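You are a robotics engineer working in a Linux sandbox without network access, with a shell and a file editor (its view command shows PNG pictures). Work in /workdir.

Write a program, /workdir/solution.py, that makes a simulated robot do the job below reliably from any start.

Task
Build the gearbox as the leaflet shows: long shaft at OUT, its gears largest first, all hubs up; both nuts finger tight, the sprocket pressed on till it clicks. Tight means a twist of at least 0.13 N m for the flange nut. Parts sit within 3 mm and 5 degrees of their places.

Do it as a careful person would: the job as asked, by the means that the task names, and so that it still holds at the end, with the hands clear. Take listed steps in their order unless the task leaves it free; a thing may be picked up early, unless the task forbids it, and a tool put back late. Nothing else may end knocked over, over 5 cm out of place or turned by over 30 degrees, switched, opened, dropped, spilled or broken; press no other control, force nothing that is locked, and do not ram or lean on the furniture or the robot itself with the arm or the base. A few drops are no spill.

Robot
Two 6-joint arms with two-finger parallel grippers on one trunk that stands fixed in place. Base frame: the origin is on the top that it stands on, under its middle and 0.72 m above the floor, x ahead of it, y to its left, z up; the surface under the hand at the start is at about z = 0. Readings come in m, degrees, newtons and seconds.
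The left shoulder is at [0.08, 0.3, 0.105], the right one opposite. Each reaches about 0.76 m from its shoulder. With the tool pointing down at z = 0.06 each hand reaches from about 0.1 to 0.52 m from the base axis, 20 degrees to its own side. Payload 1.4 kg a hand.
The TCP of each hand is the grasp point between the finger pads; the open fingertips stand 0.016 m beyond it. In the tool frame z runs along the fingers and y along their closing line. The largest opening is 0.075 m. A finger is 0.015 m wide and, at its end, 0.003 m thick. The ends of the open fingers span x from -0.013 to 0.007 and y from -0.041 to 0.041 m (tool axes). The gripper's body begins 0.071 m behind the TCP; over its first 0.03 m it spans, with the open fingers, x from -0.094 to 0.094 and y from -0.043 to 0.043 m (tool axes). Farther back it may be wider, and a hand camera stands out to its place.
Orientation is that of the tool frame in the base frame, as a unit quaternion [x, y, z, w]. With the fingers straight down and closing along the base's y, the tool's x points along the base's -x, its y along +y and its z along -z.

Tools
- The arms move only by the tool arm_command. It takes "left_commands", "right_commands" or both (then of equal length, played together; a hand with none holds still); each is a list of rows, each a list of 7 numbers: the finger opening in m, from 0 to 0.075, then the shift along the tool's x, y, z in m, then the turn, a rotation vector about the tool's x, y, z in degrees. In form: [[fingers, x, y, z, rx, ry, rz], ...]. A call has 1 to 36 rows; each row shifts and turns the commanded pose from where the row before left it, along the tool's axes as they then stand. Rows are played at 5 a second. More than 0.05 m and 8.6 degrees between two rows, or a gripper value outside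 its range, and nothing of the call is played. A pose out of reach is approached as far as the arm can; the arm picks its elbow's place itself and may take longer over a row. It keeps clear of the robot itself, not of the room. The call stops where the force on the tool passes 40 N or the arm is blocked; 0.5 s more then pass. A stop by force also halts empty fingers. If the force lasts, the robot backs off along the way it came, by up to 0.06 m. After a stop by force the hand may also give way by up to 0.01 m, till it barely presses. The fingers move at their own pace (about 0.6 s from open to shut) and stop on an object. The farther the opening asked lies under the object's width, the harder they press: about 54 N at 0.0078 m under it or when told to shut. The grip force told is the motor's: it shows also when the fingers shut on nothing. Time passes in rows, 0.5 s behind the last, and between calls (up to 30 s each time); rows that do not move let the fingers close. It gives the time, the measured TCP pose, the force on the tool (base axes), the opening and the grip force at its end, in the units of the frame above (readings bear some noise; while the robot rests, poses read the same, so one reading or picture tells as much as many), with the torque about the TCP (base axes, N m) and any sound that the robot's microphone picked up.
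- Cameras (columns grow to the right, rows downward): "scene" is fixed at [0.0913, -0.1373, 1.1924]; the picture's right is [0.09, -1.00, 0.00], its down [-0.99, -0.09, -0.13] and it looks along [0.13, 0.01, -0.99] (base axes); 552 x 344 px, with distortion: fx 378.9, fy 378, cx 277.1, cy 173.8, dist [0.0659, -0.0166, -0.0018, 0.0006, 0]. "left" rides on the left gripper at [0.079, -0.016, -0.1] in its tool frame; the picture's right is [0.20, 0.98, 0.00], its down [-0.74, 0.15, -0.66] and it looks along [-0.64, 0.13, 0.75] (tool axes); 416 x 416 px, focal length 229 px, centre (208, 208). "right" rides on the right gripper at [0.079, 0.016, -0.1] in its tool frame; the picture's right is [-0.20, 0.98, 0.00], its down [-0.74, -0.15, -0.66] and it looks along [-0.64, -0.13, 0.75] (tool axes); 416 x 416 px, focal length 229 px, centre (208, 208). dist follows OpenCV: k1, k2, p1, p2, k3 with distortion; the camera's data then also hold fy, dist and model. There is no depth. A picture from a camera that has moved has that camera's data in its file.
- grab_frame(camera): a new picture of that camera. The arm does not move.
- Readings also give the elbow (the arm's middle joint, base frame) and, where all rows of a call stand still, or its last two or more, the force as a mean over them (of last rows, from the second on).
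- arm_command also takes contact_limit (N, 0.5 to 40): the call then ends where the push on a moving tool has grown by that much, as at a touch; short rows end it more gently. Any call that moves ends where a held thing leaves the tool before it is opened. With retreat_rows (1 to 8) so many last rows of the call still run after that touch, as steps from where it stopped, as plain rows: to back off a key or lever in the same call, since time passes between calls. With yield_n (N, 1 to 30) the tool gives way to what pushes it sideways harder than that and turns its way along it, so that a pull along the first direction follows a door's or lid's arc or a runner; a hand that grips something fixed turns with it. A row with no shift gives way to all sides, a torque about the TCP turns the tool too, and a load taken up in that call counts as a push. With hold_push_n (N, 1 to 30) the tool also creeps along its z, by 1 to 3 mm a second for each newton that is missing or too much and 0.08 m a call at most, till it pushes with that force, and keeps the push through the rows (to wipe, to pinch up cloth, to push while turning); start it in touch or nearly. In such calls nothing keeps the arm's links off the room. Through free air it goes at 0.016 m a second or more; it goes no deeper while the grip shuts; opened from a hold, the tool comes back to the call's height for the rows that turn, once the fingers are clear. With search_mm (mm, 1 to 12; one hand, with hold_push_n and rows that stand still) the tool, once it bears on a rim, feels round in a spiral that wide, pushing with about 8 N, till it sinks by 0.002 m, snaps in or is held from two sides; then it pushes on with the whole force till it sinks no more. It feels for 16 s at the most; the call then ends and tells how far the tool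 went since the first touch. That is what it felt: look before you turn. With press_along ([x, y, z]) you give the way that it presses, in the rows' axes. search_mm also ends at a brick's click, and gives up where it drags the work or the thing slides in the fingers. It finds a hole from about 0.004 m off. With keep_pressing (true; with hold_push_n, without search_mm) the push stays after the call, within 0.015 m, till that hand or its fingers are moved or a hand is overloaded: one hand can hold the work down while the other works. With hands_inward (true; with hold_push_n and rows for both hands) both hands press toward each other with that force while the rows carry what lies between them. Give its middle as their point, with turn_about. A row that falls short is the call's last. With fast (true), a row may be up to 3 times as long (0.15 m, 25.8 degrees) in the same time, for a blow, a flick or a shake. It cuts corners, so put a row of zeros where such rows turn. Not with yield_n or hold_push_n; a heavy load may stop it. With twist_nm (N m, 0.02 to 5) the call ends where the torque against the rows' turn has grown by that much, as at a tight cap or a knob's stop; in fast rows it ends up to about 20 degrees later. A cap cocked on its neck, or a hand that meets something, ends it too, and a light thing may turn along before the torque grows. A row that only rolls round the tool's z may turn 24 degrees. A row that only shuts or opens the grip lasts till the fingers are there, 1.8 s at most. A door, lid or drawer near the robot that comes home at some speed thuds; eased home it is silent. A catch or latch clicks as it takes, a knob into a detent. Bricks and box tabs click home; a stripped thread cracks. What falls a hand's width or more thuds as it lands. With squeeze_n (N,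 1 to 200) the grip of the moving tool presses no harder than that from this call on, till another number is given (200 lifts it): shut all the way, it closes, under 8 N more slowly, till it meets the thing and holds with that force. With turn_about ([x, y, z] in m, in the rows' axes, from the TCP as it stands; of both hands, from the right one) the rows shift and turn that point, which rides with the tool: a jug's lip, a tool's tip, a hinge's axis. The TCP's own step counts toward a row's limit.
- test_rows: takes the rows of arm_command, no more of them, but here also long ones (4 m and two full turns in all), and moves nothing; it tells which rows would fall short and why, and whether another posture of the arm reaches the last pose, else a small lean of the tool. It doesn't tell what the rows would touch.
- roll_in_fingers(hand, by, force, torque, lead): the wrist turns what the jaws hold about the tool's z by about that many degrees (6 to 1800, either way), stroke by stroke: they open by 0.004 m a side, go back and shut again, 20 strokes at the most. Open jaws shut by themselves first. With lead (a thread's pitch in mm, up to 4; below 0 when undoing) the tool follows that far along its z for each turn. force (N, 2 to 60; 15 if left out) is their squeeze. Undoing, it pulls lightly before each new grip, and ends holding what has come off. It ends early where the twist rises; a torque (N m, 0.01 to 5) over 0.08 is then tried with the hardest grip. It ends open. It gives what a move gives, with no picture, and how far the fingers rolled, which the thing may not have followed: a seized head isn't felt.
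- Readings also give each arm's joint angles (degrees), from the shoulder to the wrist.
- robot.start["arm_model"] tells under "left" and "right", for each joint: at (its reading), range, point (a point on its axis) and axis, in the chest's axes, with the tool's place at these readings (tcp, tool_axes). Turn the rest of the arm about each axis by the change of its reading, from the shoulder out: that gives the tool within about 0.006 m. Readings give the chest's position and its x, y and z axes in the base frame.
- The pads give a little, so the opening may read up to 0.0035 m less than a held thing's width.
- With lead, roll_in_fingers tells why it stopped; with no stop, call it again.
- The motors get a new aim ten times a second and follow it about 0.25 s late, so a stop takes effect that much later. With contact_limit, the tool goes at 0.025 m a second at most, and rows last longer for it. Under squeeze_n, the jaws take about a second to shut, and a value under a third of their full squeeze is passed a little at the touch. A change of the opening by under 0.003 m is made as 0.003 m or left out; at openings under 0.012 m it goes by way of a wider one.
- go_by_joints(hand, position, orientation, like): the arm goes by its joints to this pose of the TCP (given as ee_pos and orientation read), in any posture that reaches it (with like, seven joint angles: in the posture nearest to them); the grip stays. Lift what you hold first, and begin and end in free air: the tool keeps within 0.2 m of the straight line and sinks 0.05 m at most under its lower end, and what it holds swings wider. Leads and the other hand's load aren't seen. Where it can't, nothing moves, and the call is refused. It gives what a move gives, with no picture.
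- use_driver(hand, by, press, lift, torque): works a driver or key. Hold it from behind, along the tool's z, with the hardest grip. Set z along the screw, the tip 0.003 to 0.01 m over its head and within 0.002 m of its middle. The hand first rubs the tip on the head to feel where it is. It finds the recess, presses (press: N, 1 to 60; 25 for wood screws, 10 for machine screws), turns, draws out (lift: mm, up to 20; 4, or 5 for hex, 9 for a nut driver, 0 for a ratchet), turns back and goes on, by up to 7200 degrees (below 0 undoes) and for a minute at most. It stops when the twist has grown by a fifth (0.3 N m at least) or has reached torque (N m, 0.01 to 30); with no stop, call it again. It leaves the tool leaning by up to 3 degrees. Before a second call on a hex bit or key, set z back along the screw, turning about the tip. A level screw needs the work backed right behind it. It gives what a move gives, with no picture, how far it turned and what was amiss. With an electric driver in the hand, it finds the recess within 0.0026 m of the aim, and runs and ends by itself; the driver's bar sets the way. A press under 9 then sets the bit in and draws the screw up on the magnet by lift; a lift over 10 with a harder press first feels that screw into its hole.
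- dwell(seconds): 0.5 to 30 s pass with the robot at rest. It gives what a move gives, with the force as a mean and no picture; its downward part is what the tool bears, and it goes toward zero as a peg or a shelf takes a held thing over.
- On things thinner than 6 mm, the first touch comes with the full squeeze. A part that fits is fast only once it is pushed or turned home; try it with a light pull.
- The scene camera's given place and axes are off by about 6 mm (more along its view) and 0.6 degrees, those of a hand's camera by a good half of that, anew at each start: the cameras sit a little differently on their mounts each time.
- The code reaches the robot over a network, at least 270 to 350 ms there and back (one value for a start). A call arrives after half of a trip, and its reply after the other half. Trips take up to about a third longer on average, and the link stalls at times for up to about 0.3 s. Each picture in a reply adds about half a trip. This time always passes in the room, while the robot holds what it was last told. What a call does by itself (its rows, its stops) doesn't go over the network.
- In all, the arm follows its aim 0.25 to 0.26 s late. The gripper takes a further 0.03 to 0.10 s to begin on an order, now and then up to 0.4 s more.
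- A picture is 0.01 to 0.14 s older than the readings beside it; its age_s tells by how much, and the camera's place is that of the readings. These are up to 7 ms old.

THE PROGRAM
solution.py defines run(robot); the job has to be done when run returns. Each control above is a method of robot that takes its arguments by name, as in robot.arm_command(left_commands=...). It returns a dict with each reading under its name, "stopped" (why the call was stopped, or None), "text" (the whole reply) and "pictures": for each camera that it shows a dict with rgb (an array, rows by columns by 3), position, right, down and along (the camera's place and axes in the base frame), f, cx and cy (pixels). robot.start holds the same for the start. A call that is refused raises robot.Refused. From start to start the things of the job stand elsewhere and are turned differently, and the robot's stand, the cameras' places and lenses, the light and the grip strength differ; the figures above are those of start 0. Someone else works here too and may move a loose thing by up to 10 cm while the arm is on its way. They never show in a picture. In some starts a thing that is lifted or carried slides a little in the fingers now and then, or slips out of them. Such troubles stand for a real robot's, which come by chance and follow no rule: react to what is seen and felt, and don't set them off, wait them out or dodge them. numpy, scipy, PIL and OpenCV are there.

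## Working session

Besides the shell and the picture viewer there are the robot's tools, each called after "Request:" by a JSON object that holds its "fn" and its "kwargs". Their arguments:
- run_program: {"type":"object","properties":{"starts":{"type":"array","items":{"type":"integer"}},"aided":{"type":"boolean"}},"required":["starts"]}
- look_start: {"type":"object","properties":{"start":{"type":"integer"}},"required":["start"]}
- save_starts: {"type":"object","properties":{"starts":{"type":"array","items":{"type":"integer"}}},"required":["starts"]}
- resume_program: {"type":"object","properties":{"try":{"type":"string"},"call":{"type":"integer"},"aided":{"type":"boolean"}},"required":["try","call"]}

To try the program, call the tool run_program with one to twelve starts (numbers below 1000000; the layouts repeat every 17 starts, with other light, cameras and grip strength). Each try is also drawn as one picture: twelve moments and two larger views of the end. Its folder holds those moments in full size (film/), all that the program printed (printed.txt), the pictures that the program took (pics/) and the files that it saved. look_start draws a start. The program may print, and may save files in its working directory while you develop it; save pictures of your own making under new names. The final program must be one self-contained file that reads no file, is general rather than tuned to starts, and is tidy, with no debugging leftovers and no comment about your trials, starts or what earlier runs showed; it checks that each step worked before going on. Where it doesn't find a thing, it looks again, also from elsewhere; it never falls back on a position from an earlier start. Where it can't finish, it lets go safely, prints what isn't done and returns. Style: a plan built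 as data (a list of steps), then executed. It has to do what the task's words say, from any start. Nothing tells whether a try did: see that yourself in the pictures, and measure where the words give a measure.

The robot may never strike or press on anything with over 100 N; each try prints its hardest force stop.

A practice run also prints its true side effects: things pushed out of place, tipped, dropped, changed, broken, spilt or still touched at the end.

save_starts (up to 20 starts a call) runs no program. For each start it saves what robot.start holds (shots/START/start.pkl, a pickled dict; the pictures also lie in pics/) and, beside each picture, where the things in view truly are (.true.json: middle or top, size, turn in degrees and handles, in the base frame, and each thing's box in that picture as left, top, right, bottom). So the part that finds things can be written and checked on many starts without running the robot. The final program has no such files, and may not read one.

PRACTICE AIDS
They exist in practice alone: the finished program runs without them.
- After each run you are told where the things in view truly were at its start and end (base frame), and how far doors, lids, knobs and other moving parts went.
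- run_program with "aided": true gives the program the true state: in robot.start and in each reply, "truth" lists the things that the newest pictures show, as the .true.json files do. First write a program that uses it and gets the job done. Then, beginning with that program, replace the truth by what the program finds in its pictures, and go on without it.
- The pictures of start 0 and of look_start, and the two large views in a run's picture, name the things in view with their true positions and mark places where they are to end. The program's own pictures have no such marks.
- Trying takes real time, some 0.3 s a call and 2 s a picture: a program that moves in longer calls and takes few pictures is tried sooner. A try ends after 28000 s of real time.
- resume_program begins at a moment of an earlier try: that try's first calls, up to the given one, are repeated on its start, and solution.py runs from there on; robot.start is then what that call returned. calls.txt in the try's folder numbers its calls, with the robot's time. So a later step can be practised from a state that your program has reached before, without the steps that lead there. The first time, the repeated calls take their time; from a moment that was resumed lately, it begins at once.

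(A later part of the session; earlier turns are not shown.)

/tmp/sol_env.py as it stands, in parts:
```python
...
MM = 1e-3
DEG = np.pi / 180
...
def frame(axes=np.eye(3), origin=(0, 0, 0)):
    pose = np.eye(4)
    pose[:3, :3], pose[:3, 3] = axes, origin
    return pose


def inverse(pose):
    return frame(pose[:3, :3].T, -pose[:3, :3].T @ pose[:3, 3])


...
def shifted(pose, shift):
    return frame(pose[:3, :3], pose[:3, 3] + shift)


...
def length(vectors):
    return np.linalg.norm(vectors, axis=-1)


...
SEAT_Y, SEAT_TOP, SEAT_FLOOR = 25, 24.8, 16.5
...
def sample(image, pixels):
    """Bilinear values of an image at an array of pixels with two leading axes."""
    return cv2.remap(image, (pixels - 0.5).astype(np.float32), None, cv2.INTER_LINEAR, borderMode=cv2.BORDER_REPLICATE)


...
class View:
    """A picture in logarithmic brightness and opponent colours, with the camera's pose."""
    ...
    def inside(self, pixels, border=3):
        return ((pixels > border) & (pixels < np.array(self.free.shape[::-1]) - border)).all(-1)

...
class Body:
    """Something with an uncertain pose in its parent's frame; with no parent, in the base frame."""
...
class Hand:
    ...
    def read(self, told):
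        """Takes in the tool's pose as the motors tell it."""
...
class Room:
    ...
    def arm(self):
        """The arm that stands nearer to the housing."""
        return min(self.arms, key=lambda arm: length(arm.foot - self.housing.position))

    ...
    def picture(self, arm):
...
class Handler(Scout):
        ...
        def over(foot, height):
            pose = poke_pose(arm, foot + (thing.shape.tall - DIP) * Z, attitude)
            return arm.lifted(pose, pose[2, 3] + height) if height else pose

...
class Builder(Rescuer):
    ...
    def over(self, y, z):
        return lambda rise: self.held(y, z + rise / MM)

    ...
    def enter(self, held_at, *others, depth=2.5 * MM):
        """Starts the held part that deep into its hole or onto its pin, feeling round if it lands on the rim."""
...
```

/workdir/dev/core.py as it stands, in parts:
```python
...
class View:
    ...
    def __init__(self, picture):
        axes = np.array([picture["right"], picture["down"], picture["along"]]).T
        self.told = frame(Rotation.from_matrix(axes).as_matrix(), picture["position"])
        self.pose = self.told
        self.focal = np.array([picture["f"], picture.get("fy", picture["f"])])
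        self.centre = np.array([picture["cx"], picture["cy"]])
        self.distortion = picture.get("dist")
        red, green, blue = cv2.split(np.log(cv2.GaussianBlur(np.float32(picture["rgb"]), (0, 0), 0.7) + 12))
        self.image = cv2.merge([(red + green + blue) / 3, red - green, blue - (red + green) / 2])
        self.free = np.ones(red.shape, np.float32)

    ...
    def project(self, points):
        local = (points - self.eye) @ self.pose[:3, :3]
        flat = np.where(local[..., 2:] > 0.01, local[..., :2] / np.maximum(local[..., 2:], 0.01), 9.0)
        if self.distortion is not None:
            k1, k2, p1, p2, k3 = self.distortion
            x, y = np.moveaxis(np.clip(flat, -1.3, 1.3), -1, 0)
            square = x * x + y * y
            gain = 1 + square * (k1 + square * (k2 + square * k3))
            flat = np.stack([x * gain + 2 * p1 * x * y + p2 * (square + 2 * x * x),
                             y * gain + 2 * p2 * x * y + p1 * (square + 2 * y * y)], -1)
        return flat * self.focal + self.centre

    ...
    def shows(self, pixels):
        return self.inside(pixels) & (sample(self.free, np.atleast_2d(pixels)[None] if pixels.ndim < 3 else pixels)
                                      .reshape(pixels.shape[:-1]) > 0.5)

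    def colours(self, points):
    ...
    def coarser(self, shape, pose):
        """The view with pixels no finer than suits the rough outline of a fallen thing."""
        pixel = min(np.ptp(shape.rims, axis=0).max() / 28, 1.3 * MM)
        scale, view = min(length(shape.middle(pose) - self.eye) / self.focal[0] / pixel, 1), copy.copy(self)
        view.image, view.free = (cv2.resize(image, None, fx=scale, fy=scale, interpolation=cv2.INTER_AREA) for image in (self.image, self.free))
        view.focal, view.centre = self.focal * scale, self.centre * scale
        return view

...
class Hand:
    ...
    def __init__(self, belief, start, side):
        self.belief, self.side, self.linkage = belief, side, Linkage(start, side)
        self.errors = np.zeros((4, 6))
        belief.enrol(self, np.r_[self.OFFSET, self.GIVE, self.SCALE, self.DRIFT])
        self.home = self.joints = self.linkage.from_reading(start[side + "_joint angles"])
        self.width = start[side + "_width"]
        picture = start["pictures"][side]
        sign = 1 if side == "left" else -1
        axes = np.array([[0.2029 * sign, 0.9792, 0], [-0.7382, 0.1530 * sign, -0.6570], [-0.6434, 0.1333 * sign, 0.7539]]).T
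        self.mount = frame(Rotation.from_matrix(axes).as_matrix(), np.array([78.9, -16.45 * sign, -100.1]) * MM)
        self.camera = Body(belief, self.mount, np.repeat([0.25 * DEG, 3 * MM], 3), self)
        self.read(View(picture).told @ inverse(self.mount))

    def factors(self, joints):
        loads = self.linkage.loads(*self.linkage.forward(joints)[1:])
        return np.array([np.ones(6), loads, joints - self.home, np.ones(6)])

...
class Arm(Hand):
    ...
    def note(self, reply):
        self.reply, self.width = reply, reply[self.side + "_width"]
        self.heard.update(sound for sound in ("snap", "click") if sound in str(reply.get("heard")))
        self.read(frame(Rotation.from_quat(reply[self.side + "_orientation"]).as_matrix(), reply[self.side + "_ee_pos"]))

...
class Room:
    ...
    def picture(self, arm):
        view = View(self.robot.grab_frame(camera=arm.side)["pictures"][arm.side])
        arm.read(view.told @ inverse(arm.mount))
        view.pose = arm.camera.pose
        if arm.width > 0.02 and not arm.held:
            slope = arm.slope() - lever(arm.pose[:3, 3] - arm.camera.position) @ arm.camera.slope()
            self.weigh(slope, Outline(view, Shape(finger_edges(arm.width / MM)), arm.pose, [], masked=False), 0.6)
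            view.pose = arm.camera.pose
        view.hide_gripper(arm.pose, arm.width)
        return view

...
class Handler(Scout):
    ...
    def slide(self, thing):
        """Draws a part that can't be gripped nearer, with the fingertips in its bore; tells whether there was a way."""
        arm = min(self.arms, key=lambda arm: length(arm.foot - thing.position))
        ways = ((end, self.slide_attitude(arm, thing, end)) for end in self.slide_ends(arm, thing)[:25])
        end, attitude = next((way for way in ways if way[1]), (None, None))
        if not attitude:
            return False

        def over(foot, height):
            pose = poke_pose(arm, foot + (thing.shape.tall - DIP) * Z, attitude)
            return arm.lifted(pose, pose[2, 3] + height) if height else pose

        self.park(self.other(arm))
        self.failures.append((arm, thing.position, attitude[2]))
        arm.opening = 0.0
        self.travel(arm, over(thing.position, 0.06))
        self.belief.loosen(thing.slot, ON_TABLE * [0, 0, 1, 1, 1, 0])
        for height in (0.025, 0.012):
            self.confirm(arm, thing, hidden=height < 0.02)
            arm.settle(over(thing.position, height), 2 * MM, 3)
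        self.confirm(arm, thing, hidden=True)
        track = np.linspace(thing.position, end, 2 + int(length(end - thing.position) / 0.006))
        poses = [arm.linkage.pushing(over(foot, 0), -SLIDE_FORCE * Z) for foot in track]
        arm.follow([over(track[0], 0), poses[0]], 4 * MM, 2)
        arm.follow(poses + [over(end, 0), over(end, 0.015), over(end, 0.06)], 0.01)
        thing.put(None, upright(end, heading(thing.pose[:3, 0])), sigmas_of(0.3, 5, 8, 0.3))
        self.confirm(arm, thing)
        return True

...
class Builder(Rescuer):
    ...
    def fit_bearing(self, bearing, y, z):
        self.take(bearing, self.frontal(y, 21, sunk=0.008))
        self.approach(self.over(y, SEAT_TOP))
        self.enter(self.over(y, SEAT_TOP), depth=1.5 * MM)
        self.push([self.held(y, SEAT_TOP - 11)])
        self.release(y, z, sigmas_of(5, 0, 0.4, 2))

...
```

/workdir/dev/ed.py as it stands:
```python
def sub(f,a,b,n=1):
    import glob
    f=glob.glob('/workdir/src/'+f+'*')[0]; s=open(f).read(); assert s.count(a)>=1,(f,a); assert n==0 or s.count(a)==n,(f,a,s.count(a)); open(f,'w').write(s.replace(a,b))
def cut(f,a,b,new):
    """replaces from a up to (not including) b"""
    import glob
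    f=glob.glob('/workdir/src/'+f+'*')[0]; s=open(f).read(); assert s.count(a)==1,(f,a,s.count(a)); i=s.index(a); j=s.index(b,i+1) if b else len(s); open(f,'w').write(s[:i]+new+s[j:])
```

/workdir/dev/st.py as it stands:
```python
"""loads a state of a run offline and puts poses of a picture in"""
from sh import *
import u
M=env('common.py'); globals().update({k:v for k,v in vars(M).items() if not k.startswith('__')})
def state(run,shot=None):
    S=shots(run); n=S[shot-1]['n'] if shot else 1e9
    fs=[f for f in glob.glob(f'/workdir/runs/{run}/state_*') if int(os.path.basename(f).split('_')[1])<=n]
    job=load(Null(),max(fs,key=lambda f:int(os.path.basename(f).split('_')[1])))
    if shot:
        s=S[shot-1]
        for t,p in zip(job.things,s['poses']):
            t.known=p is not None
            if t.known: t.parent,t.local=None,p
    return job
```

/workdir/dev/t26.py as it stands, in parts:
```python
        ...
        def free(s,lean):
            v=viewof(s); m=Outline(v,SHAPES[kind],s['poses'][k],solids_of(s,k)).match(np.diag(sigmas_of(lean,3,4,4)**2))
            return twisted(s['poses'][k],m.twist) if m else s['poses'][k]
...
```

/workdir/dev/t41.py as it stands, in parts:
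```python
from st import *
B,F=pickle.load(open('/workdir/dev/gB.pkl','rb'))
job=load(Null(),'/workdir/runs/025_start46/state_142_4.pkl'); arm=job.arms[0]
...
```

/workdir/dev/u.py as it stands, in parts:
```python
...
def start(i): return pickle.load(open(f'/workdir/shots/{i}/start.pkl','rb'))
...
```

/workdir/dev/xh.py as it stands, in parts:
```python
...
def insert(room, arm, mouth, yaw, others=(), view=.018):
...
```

```bash
cd /workdir/dev; cat > /tmp/e.py <<'EOF'
import sys; sys.path.insert(0,'/workdir/dev')
from ed import *
# 1 empty outlines
sub('c_','''        return self.inside(pixels) & (sample(self.free, np.atleast_2d(pixels)[None] if pixels.ndim < 3 else pixels)
                                      .reshape(pixels.shape[:-1]) > 0.5)
''','''        columns, rows = np.moveaxis(np.clip(pixels, 0, np.array(self.free.shape[::-1]) - 1).astype(int), -1, 0)
        return self.inside(pixels) & (self.free[rows, columns] > 0.5)
''')
# distortion
cut('c_','        self.focal = np.array([picture["f"]','        red, green','''        self.focal, self.centre = picture["f"], np.array([picture["cx"], picture["cy"]])
''')
cut('c_','        if self.distortion is not None:','        return flat * self.focal','')
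sub('c_','/ self.focal[0] / pixel','/ self.focal / pixel')
# 2 mount and bias
cut('d_','        picture = start["pictures"][side]','    def factors','''        self.mount, self.bias = inverse(self.reading(start)) @ View(start["pictures"][side]).told, np.zeros(3)
        self.camera = Body(belief, self.mount, np.repeat([0.25 * DEG, 3 * MM], 3), self)
        self.read(self.reading(start))

    def reading(self, reply):
        return frame(Rotation.from_quat(reply[self.side + "_orientation"]).as_matrix(), reply[self.side + "_ee_pos"])

    def read_camera(self, view):
        """Takes in the pose that comes with a picture, and learns by how much the readings differ from it."""
        told = view.told @ inverse(self.mount)
        self.bias = self.bias + 0.6 * np.clip((told - self.told)[:3, 3], -0.8 * MM, 0.8 * MM)
        self.read(told)

''')
sub('e_','''        self.read(frame(Rotation.from_quat(reply[self.side + "_orientation"]).as_matrix(), reply[self.side + "_ee_pos"]))''','''        self.read(shifted(self.reading(reply), self.bias))''')
sub('f_','        arm.read(view.told @ inverse(arm.mount))\n','        arm.read_camera(view)\n')
EOF
python /tmp/e.py; grep -n "focal\|mount" /workdir/src/*.py; timeout 300 python t44.py | tail -26
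```

```text
/workdir/src/c_vision.py:47:        self.focal, self.centre = picture["f"], np.array([picture["cx"], picture["cy"]])
/workdir/src/c_vision.py:64:        return flat * self.focal + self.centre
/workdir/src/c_vision.py:119:        scale, view = min(length(shape.middle(pose) - self.eye) / self.focal / pixel, 1), copy.copy(self)
/workdir/src/c_vision.py:121:        view.focal, view.centre = self.focal * scale, self.centre * scale
/workdir/src/d_belief.py:126:        self.mount, self.bias = inverse(self.reading(start)) @ View(start["pictures"][side]).told, np.zeros(3)
/workdir/src/d_belief.py:127:        self.camera = Body(belief, self.mount, np.repeat([0.25 * DEG, 3 * MM], 3), self)
/workdir/src/d_belief.py:135:        told = view.told @ inverse(self.mount)
032_start58 20 tool [0.   0.1  0.   0.8  0.55 0.3 ] [0.   0.15 0.   0.15 0.52 0.3 ] base [ 0.    0.1   0.   -0.15  1.   -0.5 ] [0.   0.   0.   0.22 0.15 0.3 ]
032_start52 145 tool [ 0.   0.   0.   0.1 -0.1 -1. ] [0.   0.   0.   0.3  0.3  0.15] base [-0.1  0.   0.  -0.4 -0.1  1. ] [0.   0.   0.   0.3  0.15 0.15]
0 [ 79.7 -17.2 -99.8] [  79.4   16.3 -101.5]
1 [ 79.5 -17.  -99.6] [  79.4   16.1 -101.3]
2 [ 79.6 -16.3 -99.5] [  78.9   16.9 -100.7]
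3 [ 78.3 -16.2 -99.7] [  78.6   16.5 -100.8]
4 [ 78.3 -15.7 -99.8] [  79.3   16.4 -100.3]
5 [ 79.3 -17.7 -99.9] [  79.6   16.1 -100.9]
6 [ 78.3 -16.1 -99.6] [  78.7   16.3 -100.5]
7 [ 79.5 -15.6 -99.8] [  79.2   16.5 -100.6]
8 [ 78.4 -17.2 -99.6] [  78.8   16.1 -100.9]
9 [ 78.5 -16.5 -99.7] [  78.    16.3 -100.4]
10 [ 78.8 -17.1 -99.9] [  79.4   16.2 -101.1]
11 [ 79.  -15.7 -99.3] [  79.    16.7 -100.3]
12 [ 79.8 -15.8 -99.6] [  78.9   16.8 -101. ]
13 [  79.4  -15.3 -100. ] [  78.8   17.  -100.9]
14 [ 79.7 -15.6 -99.9] [  78.2   17.1 -100.6]
15 [ 79.2 -15.5 -99.8] [  78.8   16.9 -101. ]
16 [ 78.6 -16.8 -99.6] [  78.7   15.9 -100.7]

032_start54 base [ 0.02 -0.91  0.22] tool [-2.83  0.72  4.16] res [0.11 0.24 0.43 0.85]
021_start17 base [ 0.11 -0.3   0.95] tool [-1.87 -0.54  3.02] res [0.11 0.23 0.46 1.09]
032_start58 base [0.13 0.45 1.66] tool [ 0.17 -0.11  0.82] res [0.12 0.22 0.43 0.95]
032_start52 base [-0.4  -0.07  1.76] tool [ 0.16 -0.03  0.8 ] res [0.11 0.22 0.39 0.62]
032_start60 base [0.43 0.58 0.52] tool [0.17 0.06 0.74] res [0.13 0.28 0.53 1.17]
032_start59 base [-0.68  0.51  0.36] tool [0.13 0.18 0.59] res [0.11 0.21 0.36 0.6 ]
```

```bash
cd /workdir/dev; cat > /tmp/e.py <<'EOF'
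import sys; sys.path.insert(0,'/workdir/dev')
from ed import *
# 3
sub('i_','self.enter(self.over(y, SEAT_TOP), depth=1.5 * MM)','self.enter(self.over(y, SEAT_TOP), depth=0.5 * MM)')
# 5
sub('h_','''        track = np.linspace(thing.position, end, 2 + int(length(end - thing.position) / 0.006))
''','''        track = thing.position + np.outer(np.linspace(0, 1, 6 + int(length(end - thing.position) / 0.004)) ** 2, end - thing.position)
''')
EOF
python /tmp/e.py; cd ..; grep -n "enter\|push\|bearing" runs/032_start61/log.txt | head -30; grep -n -B3 -A25 "slide_att.*->" runs/032_start60/log.txt | grep -v "slide_attitude None" | cut -c1-200 | head -90
```

```text
22:  29 adopt bearing True [490.7 507.6]
24:  31 adopt bearing True [624.6 544.3]
40:== bearing on the OUT side 231.4 call 59
41:  61 look l25 [True] bearing [  0.1   0.1   0.5  83.  353.7   0.2] at [492.  510.1   0. ] true [477. 512.] z[ 0. 11.] tilt 0 yaw 39.0
42:  64 look l26 [True] bearing [  0.2   0.2   0.5  82.9 353.6   0.2] at [491.5 510.2   0.1] true [477. 512.] z[ 0. 11.] tilt 0 yaw 39.0
43:  66 close_on left bearing w 33.5 tilt 0 yaw -240 at [491.8 510.4   0.1]
44:  68 look l27 [True] bearing [  0.9  -0.6 -82.    1.9 -25.1  44.1] at [407.7 131.9  43.9] true [397. 135.] z[42. 54.] tilt 1 yaw -44.0
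45:  72 look l28 [True] bearing [ -0.    0.2 -82.6  -0.8 -25.4  28.1] at [405.2 131.5  28. ] true [394. 135.] z[26. 38.] tilt 0 yaw -45.0
46:  75 look l29 [True] bearing [ -0.1  -0.1 -82.6   0.1 -26.2  29.7] at [406.2 130.6  29.5] true [395. 134.] z[28. 39.] tilt 0 yaw -45.0
47:  78 look l30 [True] bearing [ -0.2  -0.  -82.6  -0.3 -26.   29.3] at [406.  130.6  29.2] true [395. 134.] z[28. 39.] tilt 0 yaw -45.0
48:  79 push aim 18.6 got [ -0.2  -0.  -82.8  -0.1 -25.5  23.9] F [ 1.5 -0.7  3.9]
49:  80 push aim 17.6 got [ -0.4  -0.2 -82.8   0.1 -25.5  23.8] F [ 0.7 -0.5  3.1]
50:  81 push aim 17.6 got [ -0.1  -0.4 -83.    0.5 -25.8  23.9] F [ 1.  -0.6  5. ]
51:  83 look l31 [True] bearing [ -0.8   0.7 -82.8  -2.4 -24.8  29.9] at [404.  131.8  29.7] true [393. 136.] z[28. 40.] tilt 1 yaw -45.0
52:  87 look l32 [True] bearing [  0.1   0.4 -82.4  -0.3 -23.8  27.3] at [406.1 132.6  27.1] true [395. 137.] z[25. 37.] tilt 1 yaw -45.0
53:  91 look l33 [True] bearing [  0.2   0.1 -82.4   1.1 -24.5  28.8] at [407.5 131.9  28.7] true [396. 136.] z[27. 38.] tilt 1 yaw -45.0
54:  93 look l34 [True] bearing [  0.2   0.  -82.4   0.7 -25.3  28.9] at [407.1 131.   28.8] true [396. 135.] z[27. 38.] tilt 1 yaw -45.0
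55:  94 push aim 18.6 got [ -0.   -0.3 -82.5   0.2 -25.2  24.3] F [ 2.1 -0.5  2. ]
56:  95 push aim 17.6 got [  0.   -0.8 -82.6   0.6 -25.5  24.1] F [ 1.6 -1.   2.4]
57:  96 push aim 17.6 got [  0.4  -0.6 -82.6   1.  -25.1  24.2] F [ 1.8 -1.2  3.3]
58:  98 look l35 [True] bearing [  0.1   0.2 -82.7  -1.6 -25.   30.8] at [404.9 131.3  30.7] true [394. 135.] z[29. 40.] tilt 1 yaw -45.0
59:  102 look l36 [True] bearing [ -0.1  -0.  -82.4  -0.9 -25.8  31.1] at [405.5 130.4  30.9] true [394. 134.] z[29. 41.] tilt 1 yaw -45.0
60:  105 look l37 [True] bearing [ -0.1   0.1 -82.2  -0.4 -24.9  29.7] at [406.1 131.2  29.6] true [395. 135.] z[28. 39.] tilt 1 yaw -45.0
61:  106 push aim 18.6 got [  0.   -0.2 -82.8   0.2 -26.1  24.2] F [2.5 0.6 3.6]
62:  107 push aim 17.6 got [ -0.2  -0.2 -82.9   0.6 -25.7  24.1] F [ 0.  -0.7  4.4]
63:  108 push aim 17.6 got [ -0.1  -0.4 -82.9   0.3 -26.2  24. ] F [ 0.8 -0.9  3.5]
64:  110 look l38 [True] bearing [ -0.5   0.4 -82.8  -0.6 -25.4  29.4] at [405.9 130.6  29.2] true [395. 135.] z[27. 39.] tilt 1 yaw -45.0
65:  111 look l39 [True] bearing [ -0.5   0.4 -82.8  -0.6 -25.4  29.4] at [405.9 130.6  29.3] true [395. 135.] z[27. 39.] tilt 1 yaw -45.0
66:  112 look l40 [True] bearing [ -0.5   0.4 -82.8  -0.6 -25.5  29.5] at [405.9 130.5  29.3] true [395. 135.] z[27. 39.] tilt 1 yaw -45.0
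67:  113 look l41 [True] bearing [ -0.5   0.4 -82.8  -0.6 -25.5  29.5] at [406.  130.4  29.3] true [395. 135.] z[27. 39.] tilt 1 yaw -45.0
68-== bearing on the IN side 363.5 call 113
71:  113 slide_attitude [813.8 257.9  -0.1] -> [658.8 384.3  -0.1] [-24.  60.  90.   0.]
72-  116 look l36 [True] bearing [  0.1   0.2  44.  220.2 393.4   0. ] at [817.1 258.1  -0.1] true [823. 235.] z[ 0. 11.] tilt 0 yaw -177.0
73-  119 look l37 [True] bearing [  0.1   0.1  44.  219.9 393.1   0. ] at [816.6 258.1  -0.2] true [823. 235.] z[ 0. 11.] tilt 0 yaw -177.0
74-  121 look l38 [True] bearing [  0.1   0.1  44.  220.  393.1   0. ] at [816.7 258.   -0.2] true [823. 235.] z[ 0. 11.] tilt 0 yaw -177.0
75-   ~~ 122 {'stopped in row 13 (left hand)': 'the force on the tool passed its limit at 40 N (the readings are from after the stop); the'} stopped in row 13 (left hand): the force on the tool passed
76-PRINT bearing on the IN side: the left arm was stopped: stopped in row 13 (left hand): the force on the tool passed its limit at 40 N (the readings are from after the stop); the commanded pose is n
79:  127 slide_attitude [816.7 258.   -0.2] -> [661.6 384.3  -0.2] [-24.  60.  90.   0.]
80-  131 look l39 [True] bearing [  0.1   0.1  44.  219.4 392.    0. ] at [815.4 257.7  -0.2] true [820. 234.] z[ 0. 11.] tilt 0 yaw -178.0
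81-  135 look l40 [True] bearing [ -0.    0.1  44.  218.8 390.6   0. ] at [814.1 257.   -0.2] true [820. 234.] z[ 0. 11.] tilt 0 yaw -178.0
82-  138 look l41 [True] bearing [ -0.1   0.1  44.  218.5 390.1   0. ] at [813.5 256.9  -0.2] true [820. 234.] z[ 0. 11.] tilt 0 yaw -178.0
83-  142 look l42 [False] bearing [  0.    0.   44.   20.7 376.2   0.1] at [661.6 384.3  -0.2] true [816. 236.] z[ 0. 11.] tilt 0 yaw -180.0
84-PRINT bearing on the IN side: the bearing is not where it was
85-  149 look l43 [] 
86-  149 adopt bearing True [804.9 255. ]
87-  149 inspect bearing at [661.6 384.3  -0.2] -> True fallen False lean 0 [807.3 255.4   5.5] true [816. 236.] z[ 0. 11.] tilt 0 yaw -180.0
90:  149 slide_attitude [807.3 255.4  -0. ] -> [683.7 357.   -0. ] [-24.  56.  90.   3.]
91-  152 look l44 [True] bearing [  0.1   0.   44.  216.  388.    0.2] at [810.3 257.   -0. ] true [816. 236.] z[ 0. 11.] tilt 0 yaw -180.0
92-  156 look l45 [True] bearing [  0.1   0.   44.  215.2 388.8   0.2] at [810.2 258.2  -0. ] true [816. 236.] z[ 0. 11.] tilt 0 yaw -180.0
93-  158 look l46 [True] bearing [  0.    0.   44.  214.8 388.7   0.2] at [809.9 258.2  -0. ] true [816. 236.] z[ 0. 11.] tilt 0 yaw -180.0
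94-  162 look l47 [False] bearing [  0.    0.   44.   55.4 372.    0.2] at [683.7 357.   -0. ] true [814. 239.] z[ 0. 11.] tilt 0 yaw 180.0
95-  162 adopt bearing True [818.2 258.3]
96-PRINT bearing on the IN side: the bearing is not where it was
99:  167 slide_attitude [815.7 260.7   0. ] -> [660.2 386.4   0. ] [-24.  60.  90.   0.]
100-  169 look l48 [True] bearing [  0.1   0.1  44.  210.6 389.8   0.3] at [807.6 261.9   0. ] true [814. 239.] z[ 0. 11.] tilt 0 yaw 180.0
101-  173 look l49 [True] bearing [  0.1   0.1  44.  211.4 390.6   0.3] at [808.8 261.9   0.1] true [814. 239.] z[ 0. 11.] tilt 0 yaw 180.0
102-  176 look l50 [True] bearing [  0.1   0.1  44.  211.6 390.5   0.3] at [808.9 261.6   0.1] true [814. 239.] z[ 0. 11.] tilt 0 yaw 180.0
103-  180 look l51 [True] bearing [  0.1   0.1  44.1  24.8 373.4   0.3] at [662.6 379.6   0. ] true [675. 357.] z[ 0. 11.] tilt 0 yaw -170.0
104-  182 look l52 [True] bearing [  0.1   0.1  44.   27.7 371.4   0.3] at [663.3 376.1   0. ] true [675. 357.] z[ 0. 11.] tilt 0 yaw -170.0
105-  185 look l53 [True] bearing [  0.1   0.1  44.   27.9 371.8   0.3] at [663.8 376.2   0. ] true [675. 357.] z[ 0. 11.] tilt 0 yaw -170.0
106-  188 close_on left bearing w 33.7 tilt 35 yaw 15 at [663.6 376.8   0. ]
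107-  190 look l54 [True] bearing [ 0.2 -0.3 22.1 -1.2 26.4 43.7] at [402.9 147.9  43.5] true [408. 136.] z[43. 55.] tilt 0 yaw 168.0
108-  194 look l55 [True] bearing [ 0.  -0.1 22.4  0.3 26.  27.9] at [403.7 146.7  27.7] true [409. 135.] z[27. 39.] tilt 1 yaw 168.0
109-  198 look l56 [True] bearing [-0.4  0.  22.1 -0.1 24.6 27.9] at [402.5 145.9  27.7] true [408. 134.] z[27. 39.] tilt 1 yaw 168.0
110-  199 push aim 18.6 got [-0.3 -0.1 22.1  0.2 24.6 23.1] F [-0.3 -0.3 -0.5]
111-  200 push aim 13.6 got [-0.2 -0.2 22.1  1.3 25.3 20.4] F [-0.7 -1.6  3.3]
112-  204 look l57 [True] bearing [ 0.1 -0.5 22.1  0.1 25.  17. ] at [402.9 146.   16.8] true [410. 134.] z[16. 27.] tilt 0 yaw 168.0
113-  204 lies_home True
114-== short shaft on the IN side 612.3 call 204
115-  207 look l58 [True] short shaft [  0.   -0.   44.  111.9 230.6   6.4] at [626.1 216.1   6.2] true [635. 197.] z[  6. 112.] tilt 0 yaw -135.0
116-  210 look l59 [True] short shaft [ -0.1  -0.3  44.  114.6 230.7   6.5] at [628.3 214.4   6.2] true [635. 197.] z[  6. 112.] tilt 0 yaw -135.0
117-  216 close_on left short shaft w 14.3 tilt 40 yaw -45 at [627.5 213.6   6.2]
118-  221 look l60 [True] short shaft [-1.9 -0.1 67.3 -0.4 24.  42.5] at [402.  145.7  42.3] true [411. 135.] z[ 41. 147.] tilt 1 yaw -111.0
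119-  224 look l61 [True] short shaft [-0.  -0.1 67.5 -0.1 26.8 32.6] at [404.2 147.5  32.4] true [412. 135.] z[ 31. 137.] tilt 1 yaw -111.0
120-  228 look l62 [True] short shaft [ 0.2  0.1 67.2 -0.7 26.1 31.6] at [403.3 147.4  31.3] true [412. 135.] z[ 29. 136.] tilt 1 yaw -112.0
121-  231 look l63 [True] short shaft [-0.  -0.1 67.3  0.1 26.  32. ] at [403.8 146.9  31.7] true [412. 134.] z[ 30. 136.] tilt 1 yaw -112.0
122-  232 push aim 20.2 got [-0.4 -1.1 67.2  4.4 26.  28.4] F [-0.7 -0.3  0.2]
123-  233 push aim 19.2 got [-0.7 -2.  67.1  8.5 27.  28.2] F [ 1.5 -0.6  0.9]
124-  234 push aim 19.2 got [-1.2 -2.2 66.9 11.4 27.3 28.5] F [ 0.8 -0.9  1. ]
```

```bash
cd /workdir; sed -n 64,100p runs/032_start61/log.txt | cut -c1-190; grep -h -A3 "push aim 1[78]\.[0-9] got" runs/032_start5[1368]/log.txt runs/032_start62/log.txt runs/032_start59/log.txt | grep -v shaft | cut -c1-170 | head -60
```

```text
  110 look l38 [True] bearing [ -0.5   0.4 -82.8  -0.6 -25.4  29.4] at [405.9 130.6  29.2] true [395. 135.] z[27. 39.] tilt 1 yaw -45.0
  111 look l39 [True] bearing [ -0.5   0.4 -82.8  -0.6 -25.4  29.4] at [405.9 130.6  29.3] true [395. 135.] z[27. 39.] tilt 1 yaw -45.0
  112 look l40 [True] bearing [ -0.5   0.4 -82.8  -0.6 -25.5  29.5] at [405.9 130.5  29.3] true [395. 135.] z[27. 39.] tilt 1 yaw -45.0
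  113 look l41 [True] bearing [ -0.5   0.4 -82.8  -0.6 -25.5  29.5] at [406.  130.4  29.3] true [395. 135.] z[27. 39.] tilt 1 yaw -45.0
PRINT bearing on the OUT side: the bearing does not go in
  119 look l42 [True] bearing [   0.5   -0.6 -164.7 -143.1  -56.9   18.4] at [263.1 101.6  18.2] true [252. 103.] z[16. 28.] tilt 1 yaw -124.0
  123 put_down [260. 100.   0.] yaw -45 pitch 0 tilt 1
  126 look l43 [True] bearing [   0.     0.  -164.9 -144.3  -59.1    0.3] at [261.7  99.5   0.1] true [250. 101.] z[ 0. 11.] tilt 0 yaw -124.0
  126 adopt large yellow gear True [298.2  16.1]
  129 look l44 [True] bearing [   0.1   -0.  -164.9 -144.4  -59.2    0.4] at [261.6  99.5   0.2] true [250. 101.] z[ 0. 11.] tilt 0 yaw -124.0
  131 close_on left bearing w 33.3 tilt 0 yaw -45 at [261.5  99.5   0.2]
  133 look l45 [True] bearing [ -0.1   0.1 -82.3  -1.4 -27.1  43.2] at [404.9 130.6  43. ] true [393. 133.] z[42. 53.] tilt 0 yaw -41.0
  135 look l46 [True] bearing [ -0.1  -0.  -82.7   0.  -25.9  30. ] at [406.3 131.8  29.8] true [395. 134.] z[29. 40.] tilt 0 yaw -42.0
  137 look l47 [True] bearing [ -0.1  -0.  -82.6  -0.1 -25.8  29.6] at [406.2 131.9  29.4] true [395. 134.] z[28. 39.] tilt 0 yaw -41.0
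  138 look l48 [True] bearing [ -0.1  -0.1 -82.6  -0.1 -25.8  29.7] at [406.2 131.8  29.4] true [395. 134.] z[28. 39.] tilt 0 yaw -41.0
  139 push aim 18.6 got [ -0.   -0.3 -82.8  -0.2 -24.9  21.9] F [0.2 0.  2.6]
  140 push aim 13.6 got [ -0.   -0.3 -82.8  -0.1 -24.9  21.7] F [ 1.5 -1.1  6. ]
  144 look l49 [True] bearing [ -1.    0.5 -82.7  -0.1 -24.8  17. ] at [406.2 132.8  16.8] true [395. 135.] z[16. 27.] tilt 0 yaw -42.0
  144 lies_home True
== bearing on the IN side 399.1 call 144
  146 look l50 [True] bearing [  0.2   0.1   0.4 214.6 393.3   0.2] at [623.8 549.3  -0. ] true [610. 550.] z[ 0. 11.] tilt 0 yaw 48.0
  149 look l51 [True] bearing [  0.3   0.1   0.4 215.5 393.    0.2] at [624.6 549.1  -0. ] true [610. 550.] z[ 0. 11.] tilt 0 yaw 48.0
  153 close_on left bearing w 33.5 tilt 40 yaw 30 at [624.5 549.3  -0. ]
  155 look l52 [True] bearing [  0.3   0.1 -14.3 -47.4 259.8  21.3] at [359.8 419.4  21. ] true [347. 417.] z[20. 31.] tilt 0 yaw 33.0
  159 put_down [360. 420.   0.] yaw 15 pitch 0 tilt 41
  162 look l53 [True] bearing [  0.   -0.  -14.8 -43.3 261.1   0.4] at [364.3 420.3   0.1] true [352. 419.] z[ 0. 11.] tilt 0 yaw 32.0
  165 look l54 [True] bearing [  0.1  -0.1 -14.8 -43.4 260.9   0.6] at [364.2 420.3   0.2] true [352. 419.] z[ 0. 11.] tilt 0 yaw 32.0
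  168 close_on left bearing w 33.5 tilt 0 yaw 15 at [364.2 420.3   0.2]
  170 look l55 [True] bearing [  1.4  -0.8 -67.6   1.6  24.1  39.8] at [407.8 183.1  39.6] true [395. 184.] z[39. 51.] tilt 1 yaw -21.0
  173 look l56 [True] bearing [  0.3   0.3 -68.    0.2  24.8  29. ] at [406.5 183.9  28.8] true [394. 185.] z[28. 40.] tilt 2 yaw -21.0
  174 push aim 18.5 got [  0.   -0.2 -67.9   0.4  24.6  21.4] F [ 1.3 -0.1  2.6]
  175 push aim 13.5 got [ -0.   -0.4 -67.7   0.8  24.8  21.1] F [ 2.  -1.1  5.1]
  179 look l57 [True] bearing [  0.9   0.5 -67.9   0.1  25.1  16.7] at [406.4 184.1  16.5] true [395. 185.] z[16. 27.] tilt 0 yaw -21.0
  179 lies_home True
== short shaft on the IN side 466.0 call 179
  182 look l58 [True] short shaft [  0.2  -0.1   0.3 116.  229.    6.2] at [523.4 387.    5.8] true [510. 388.] z[  6. 112.] tilt 0 yaw -90.0
  185 look l59 [True] short shaft [  0.2  -0.1   0.3 115.8 229.1   6.3] at [523.  387.2   5.9] true [510. 388.] z[  6. 112.] tilt 0 yaw -90.0
  45 push aim 18.7 got [  0.2  -0.5 -37.7   0.4 -25.4  22.1] F [0.  0.3 1.2]
  46 push aim 13.7 got [  0.3  -0.5 -37.7   0.4 -24.8  18.1] F [ 0.2 -0.2  2.1]
  50 look r18 [True] bearing [  0.3   1.3 -37.5   0.  -25.1  16.7] at [ 400.1 -265.1   16.6] true [ 395. -265.] z[16. 27.] tilt 0 yaw 109.0
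  50 lies_home True
--
  88 push aim 18.6 got [   0.1   -0.  -127.5    0.3   25.    22.3] F [-0.3  0.8  0.7]
  89 push aim 13.6 got [   0.2    0.3 -127.6    0.3   25.5   18.9] F [ 1.1 -0.4  2.9]
  93 look r27 [True] bearing [  -0.9    0.1 -127.7   -0.    25.    16.6] at [ 399.3 -215.9   16.4] true [ 395. -215.] z[16. 27.] tilt 0 yaw 54.0
  93 lies_home True
--
  81 push aim 18.6 got [ -0.1  -0.5   7.4   1.  -25.2  22.5] F [0.5 0.4 0.8]
  82 push aim 13.6 got [ -0.2  -0.5   7.4   1.  -25.5  22.2] F [2.  0.5 4. ]
  86 look l31 [True] bearing [  0.1   0.7   7.5  -0.  -24.9  16.7] at [389.7 131.1  16.5] true [395. 135.] z[16. 27.] tilt 0 yaw -95.0
  86 lies_home True
--
  122 push aim 18.6 got [-0.1 -0.2 -7.1  1.6 24.3 21.4] F [-0.1  0.2  1.1]
  123 push aim 13.6 got [-0.2 -0.3 -7.1  1.8 23.8 20.5] F [ 1.7 -1.3  3.8]
  127 look l40 [True] bearing [ 0.   0.6 -7.1  0.  25.1 16.7] at [390.2 180.9  16.5] true [395. 185.] z[16. 27.] tilt 0 yaw 154.0
  127 lies_home True
--
  74 push aim 18.6 got [  0.   -0.1  -7.6   1.5 -24.9  21.1] F [-0.1  0.6  1. ]
  75 push aim 13.6 got [ -0.   -0.4  -7.6   1.5 -25.1  21. ] F [-1.2  0.7  4.8]
  79 look l27 [True] bearing [  0.2  -0.2  -7.6   0.1 -25.   17.1] at [398.9 133.5  16.9] true [395. 135.] z[16. 27.] tilt 0 yaw -39.0
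  79 lies_home True
--
  119 push aim 18.6 got [  0.2   0.1 -68.    0.6  25.4  19.9] F [ 1.  -0.1  0.6]
  120 push aim 13.6 got [  0.3  -0.3 -68.    0.8  25.2  19.5] F [ 1.  -0.5  3.2]
  124 look l37 [True] bearing [  0.2   0.2 -68.   -0.   25.   17.1] at [399.6 182.9  16.9] true [395. 185.] z[16. 27.] tilt 0 yaw -9.0
  124 lies_home True
--
  96 push aim 18.6 got [  0.4  -0.2 -52.6   1.  -25.1  21.9] F [1.7 2.2 1.4]
  97 push aim 13.6 got [  0.5  -0.2 -52.6   1.  -24.8  20.6] F [1.7 1.2 5.1]
  101 look r33 [True] bearing [ -3.6   1.7 -52.6   0.  -25.   17.4] at [ 408.3 -254.1   17.2] true [ 395. -265.] z[16. 29.] tilt 3 yaw -123.0
  101 lies_home False
--
  155 push aim 18.5 got [   0.3   -0.2 -142.9    0.9   24.9   21.9] F [-0.9 -0.1  1.3]
  156 push aim 13.5 got [   0.4   -0.3 -142.9    0.8   24.6   20.8] F [1.5 0.  5.2]
  160 look r45 [True] bearing [  -0.8    1.7 -142.8   -0.1   25.    16.5] at [ 406.3 -204.4   16.3] true [ 395. -215.] z[16. 27.] tilt 0 yaw 103.0
  160 lies_home True
--
  68 push aim 18.7 got [ -0.1   0.1   7.4   1.2 -25.2  23.6] F [0.8 0.  2.1]
  69 push aim 17.7 got [ -0.4   0.1   7.4   1.6 -25.3  21.8] F [ 1.4 -0.1  1.1]
  70 push aim 13.7 got [ -0.5  -0.    7.4   1.5 -25.8  21.4] F [ 2.8 -1.7  5. ]
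  74 look l23 [True] bearing [  0.    1.2   7.3   0.1 -24.9  17.1] at [343.9  88.1  17. ] true [345.  85.] z[16. 27.] tilt 0 yaw 132.0
  74 lies_home True
--
  99 push aim 18.7 got [-0.1 -0.  75.1  1.7 24.1 22.3] F [0.3 0.  1.9]
  100 push aim 13.7 got [-0.2 -0.1 75.1  1.8 24.2 22.1] F [ 1.6 -2.   4.6]
  104 look l30 [True] bearing [ 1.1  0.5 75.1 -0.1 24.9 16.6] at [344.7 137.4  16.5] true [345. 135.] z[16. 27.] tilt 0 yaw 156.0
  104 lies_home True
--
  90 push aim 18.5 got [ -0.6  -0.5  82.4   1.2 -26.   23. ] F [ 0.5 -0.4 -0.2]
  91 push aim 13.5 got [ -0.7  -0.4  82.4   1.4 -25.9  21.1] F [1.9 0.4 2.8]
  95 look l33 [True] bearing [  1.    1.   82.4  -0.1 -24.9  16.6] at [385.8 142.3  16.4] true [395. 135.] z[16. 27.] tilt 0 yaw -28.0
  95 lies_home True
--
  110 push aim 18.5 got [-0.3 -0.6 22.4  1.3 24.5 21.8] F [ 0.8 -1.1  2.2]
  111 push aim 13.5 got [-0.3 -0.6 22.4  1.5 24.3 21.4] F [ 0.8 -0.8  4.7]
  115 look l38 [True] bearing [ 0.8  0.5 22.5 -0.1 25.  16.6] at [384.4 192.1  16.3] true [395. 185.] z[16. 27.] tilt 0 yaw -141.0
  115 lies_home True
```

```bash
cd /workdir; grep -n -B22 -A6 "does not go down" runs/032_start53/log.txt | cut -c1-190 | head -70; grep -n -B12 -A12 "bridge is not in the fingers" runs/032_start51/log.txt | cut -c1-190 | head -50
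```

```text
65-  104 look l35 [True] bearing [  0.   -0.   60.4 -10.4 306.1   0.3] at [381.6 461.9   0.1] true [383. 466.] z[ 0. 11.] tilt 0 yaw -135.0
66-  107 look l36 [True] bearing [  0.    0.1  60.4 -10.4 305.9   0.4] at [381.6 461.7   0.1] true [383. 466.] z[ 0. 11.] tilt 0 yaw -135.0
67-  112 close_on left bearing w 33.4 tilt 0 yaw 30 at [381.6 461.6   0.1]
68-  114 look l37 [True] bearing [ 0.  -2.1 -7.2  0.6 24.3 46.3] at [390.8 180.   46.1] true [395. 184.] z[45. 57.] tilt 2 yaw 154.0
69-  118 look l38 [True] bearing [-0.4 -0.1 -7.6 -1.9 24.6 27.8] at [388.4 180.3  27.6] true [393. 185.] z[27. 39.] tilt 1 yaw 154.0
70-  121 look l39 [True] bearing [-0.3 -0.7 -7.3  0.5 24.6 28.8] at [390.8 180.2  28.5] true [395. 185.] z[28. 40.] tilt 1 yaw 154.0
71-  122 push aim 18.6 got [-0.1 -0.2 -7.1  1.6 24.3 21.4] F [-0.1  0.2  1.1]
72-  123 push aim 13.6 got [-0.2 -0.3 -7.1  1.8 23.8 20.5] F [ 1.7 -1.3  3.8]
73-  127 look l40 [True] bearing [ 0.   0.6 -7.1  0.  25.1 16.7] at [390.2 180.9  16.5] true [395. 185.] z[16. 27.] tilt 0 yaw 154.0
74-  127 lies_home True
75-== short shaft on the IN side 360.4 call 127
76-  130 look l41 [True] short shaft [  0.4   0.    0.4 115.7 227.5   6.3] at [507.2 382.6   6.1] true [510. 388.] z[  6. 112.] tilt 0 yaw -90.0
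77-  133 look l42 [True] short shaft [  0.4   0.    0.3 115.8 227.6   6.4] at [507.  382.8   6.1] true [510. 388.] z[  6. 112.] tilt 0 yaw -90.0
78-  136 close_on left short shaft w 14.1 tilt 0 yaw -240 at [507.8 383.3   6.1]
79-  140 look l43 [True] short shaft [   2.6   -2.8 -142.3   -1.4   22.5   40.2] at [388.7 178.7  40. ] true [396. 183.] z[ 33. 139.] tilt 1 yaw 124.0
80-  144 look l44 [True] short shaft [  -0.6    0.5 -142.6   -1.3   24.8   30.2] at [389. 181.  30.] true [398. 184.] z[ 23. 131.] tilt 4 yaw 123.0
81-  148 look l45 [True] short shaft [  -0.6    0.4 -142.6   -1.2   24.9   30.6] at [389.1 181.   30.3] true [398. 184.] z[ 23. 131.] tilt 3 yaw 123.0
82-  152 look l46 [True] short shaft [   0.3   -0.4 -142.6   -0.3   24.4   32.5] at [389.9 180.5  32.3] true [398. 184.] z[ 26. 133.] tilt 3 yaw 123.0
83-  153 push aim 20.3 got [   0.1   -0.1 -142.6   -0.5   24.9   24.1] F [-0.9 -0.2 -1.2]
84-  154 push aim 8.3 got [   0.5   -0.4 -142.5    0.5   24.7   22.9] F [ 3.2 -0.9  5. ]
85-  155 push aim 8.3 got [   0.8   -0.6 -142.4   -0.3   24.5   20. ] F [-2.5  0.4  1.3]
86-  156 push aim 8.3 got [   1.1   -0.2 -142.4   -0.3   24.8   20. ] F [-1.6 -0.7  1.8]
87:PRINT short shaft on the IN side: the short shaft does not go down into its bearing
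88-  163 look l47 [True] short shaft [ -0.1  -0.3 -89.5 -74.  262.9  19.8] at [317.  420.1  19.5] true [324. 426.] z[ 12. 119.] tilt 3 yaw 177.0
89-  165 look l48 [True] short shaft [  0.3  -0.1 -89.5 -71.9 262.7   7.7] at [318.9 420.2   7.4] true [326. 425.] z[  0. 108.] tilt 3 yaw 177.0
90-  168 put_down [320. 420.   0.] yaw 30 pitch 0 tilt 2
91-  171 look l49 [True] short shaft [ -0.1   0.4 -89.5 -71.5 264.    0.4] at [319.4 421.5   0.1] true [324. 424.] z[  0. 106.] tilt 0 yaw 177.0
92-  174 look l50 [True] short shaft [ -0.    0.4 -89.6 -71.2 263.8   0.4] at [319.5 421.5   0.1] true [324. 424.] z[  0. 106.] tilt 0 yaw 177.0
93-  177 close_on left short shaft w 14.3 tilt 0 yaw 30 at [319.6 421.4   0.1]
173-  336 look r85 [True, None] small green gear [ -0.    0.2  22.8   0.6 -24.4 148.6] at [ 399.1 -267.3  148.3] true [ 395. -265.] z[148. 168.] tilt 1 yaw -36.0
174-  338 look r86 [True, None] small green gear [  0.    0.3  22.8   0.6 -24.5 148.6] at [ 399.  -267.4  148.2] true [ 395. -265.] z[148. 168.] tilt 1 yaw -36.0
175-  339 push aim 135.4 got [ -0.    0.7  22.4   0.3 -24.6 133.5] F [ 1.5 -0.3  0.3]
176-  341 push aim 87.3 got [ -0.2   0.5  22.3   0.4 -24.4  87. ] F [ 1.3 -0.2  0.6]
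177-  345 look r87 [True] small green gear [ -0.1   1.2  22.3   0.4 -25.   88.4] at [ 398.9 -268.    88.1] true [ 396. -265.] z[ 88. 107.] tilt 0 yaw -37.0
178-  345 lies_home True
179-== bridge 737.8 call 345
180-  347 look r88 [True] bridge [  -0.4    0.3   92.8 -191.5   13.3    1.1] at [ 206.9 -228.9    0.7] true [ 203. -227.] z[ 0. 12.] tilt 0 yaw -177.0
181-  349 look r89 [True] bridge [  -0.4    0.3   92.8 -191.6   13.3    1.1] at [ 206.9 -228.9    0.7] true [ 203. -227.] z[ 0. 12.] tilt 0 yaw -177.0
182-  354 close_on right bridge w 37.6 tilt 0 yaw 2 at [ 206.9 -229.5    0.7]
183-  357 look r90 [False] bridge [ -7.4  -0.5 179.8  -2.1  -0.7 159.7] at [ 396.2 -243.7  159.4] true [ 392. -241.] z[132. 195.] tilt 14 yaw -89.0
184-  358 look r91 [False] bridge [ -7.4  -0.6 179.7  -2.1  -0.6 159.7] at [ 396.2 -243.7  159.3] true [ 392. -241.] z[132. 195.] tilt 14 yaw -89.0
185:PRINT bridge: the bridge is not in the fingers as it was taken
186-  364 look r92 [True] bridge [  -2.6   -4.8  133.8 -137.3   79.6   15.9] at [ 261.4 -162.9   15.4] true [ 257. -160.] z[ 0. 45.] tilt 9 yaw -134.0
187-  368 put_down [ 260. -160.    0.] yaw 45 pitch 0 tilt 4
188-  371 look r93 [True] bridge [  -0.1    0.   135.5 -138.    80.4    0.8] at [ 260.7 -162.1    0.3] true [ 256. -159.] z[ 0. 12.] tilt 0 yaw -135.0
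189-  374 look r94 [True] bridge [  -0.2   -0.   135.6 -138.    80.3    0.8] at [ 260.6 -162.1    0.4] true [ 256. -159.] z[ 0. 12.] tilt 0 yaw -135.0
190-  376 close_on right bridge w 37.6 tilt 0 yaw 45 at [ 259.8 -161.3    0.4]
191-  379 look r95 [True] bridge [   8.1    2.9 -179.5   -0.     4.1  154.4] at [ 398.2 -239.   154. ] true [ 394. -236.] z[148. 171.] tilt 6 yaw -90.0
192-  382 look r96 [True] bridge [ -4.2  -0.  179.8   0.4   0.9 147.6] at [ 398.7 -242.2  147.2] true [ 394. -239.] z[146. 160.] tilt 3 yaw -90.0
193-  384 look r97 [True] bridge [ -3.8   0.1 179.8   0.8   0.1 148.3] at [ 399.1 -243.1  147.9] true [ 395. -240.] z[147. 161.] tilt 2 yaw -90.0
194-  386 look r98 [True] bridge [ -3.9   0.  179.7   0.8   0.2 148.2] at [ 399.1 -242.9  147.8] true [ 395. -240.] z[147. 161.] tilt 2 yaw -90.0
195-  387 push aim 134.6 got [ -1.9  -0.1 179.9   0.6  -0.2 138.1] F [-0.8 -0.4 -2.1]
196-  388 push aim 104.6 got [  -0.1   -0.1 -179.8    1.3   -0.1  108.4] F [2.2 1.9 0.8]
197-  392 look r99 [True] bridge [ -0.4   0.6 179.9   0.5  -0.2 111. ] at [ 398.7 -243.4  110.6] true [ 396. -240.] z[109. 121.] tilt 0 yaw -90.0
```

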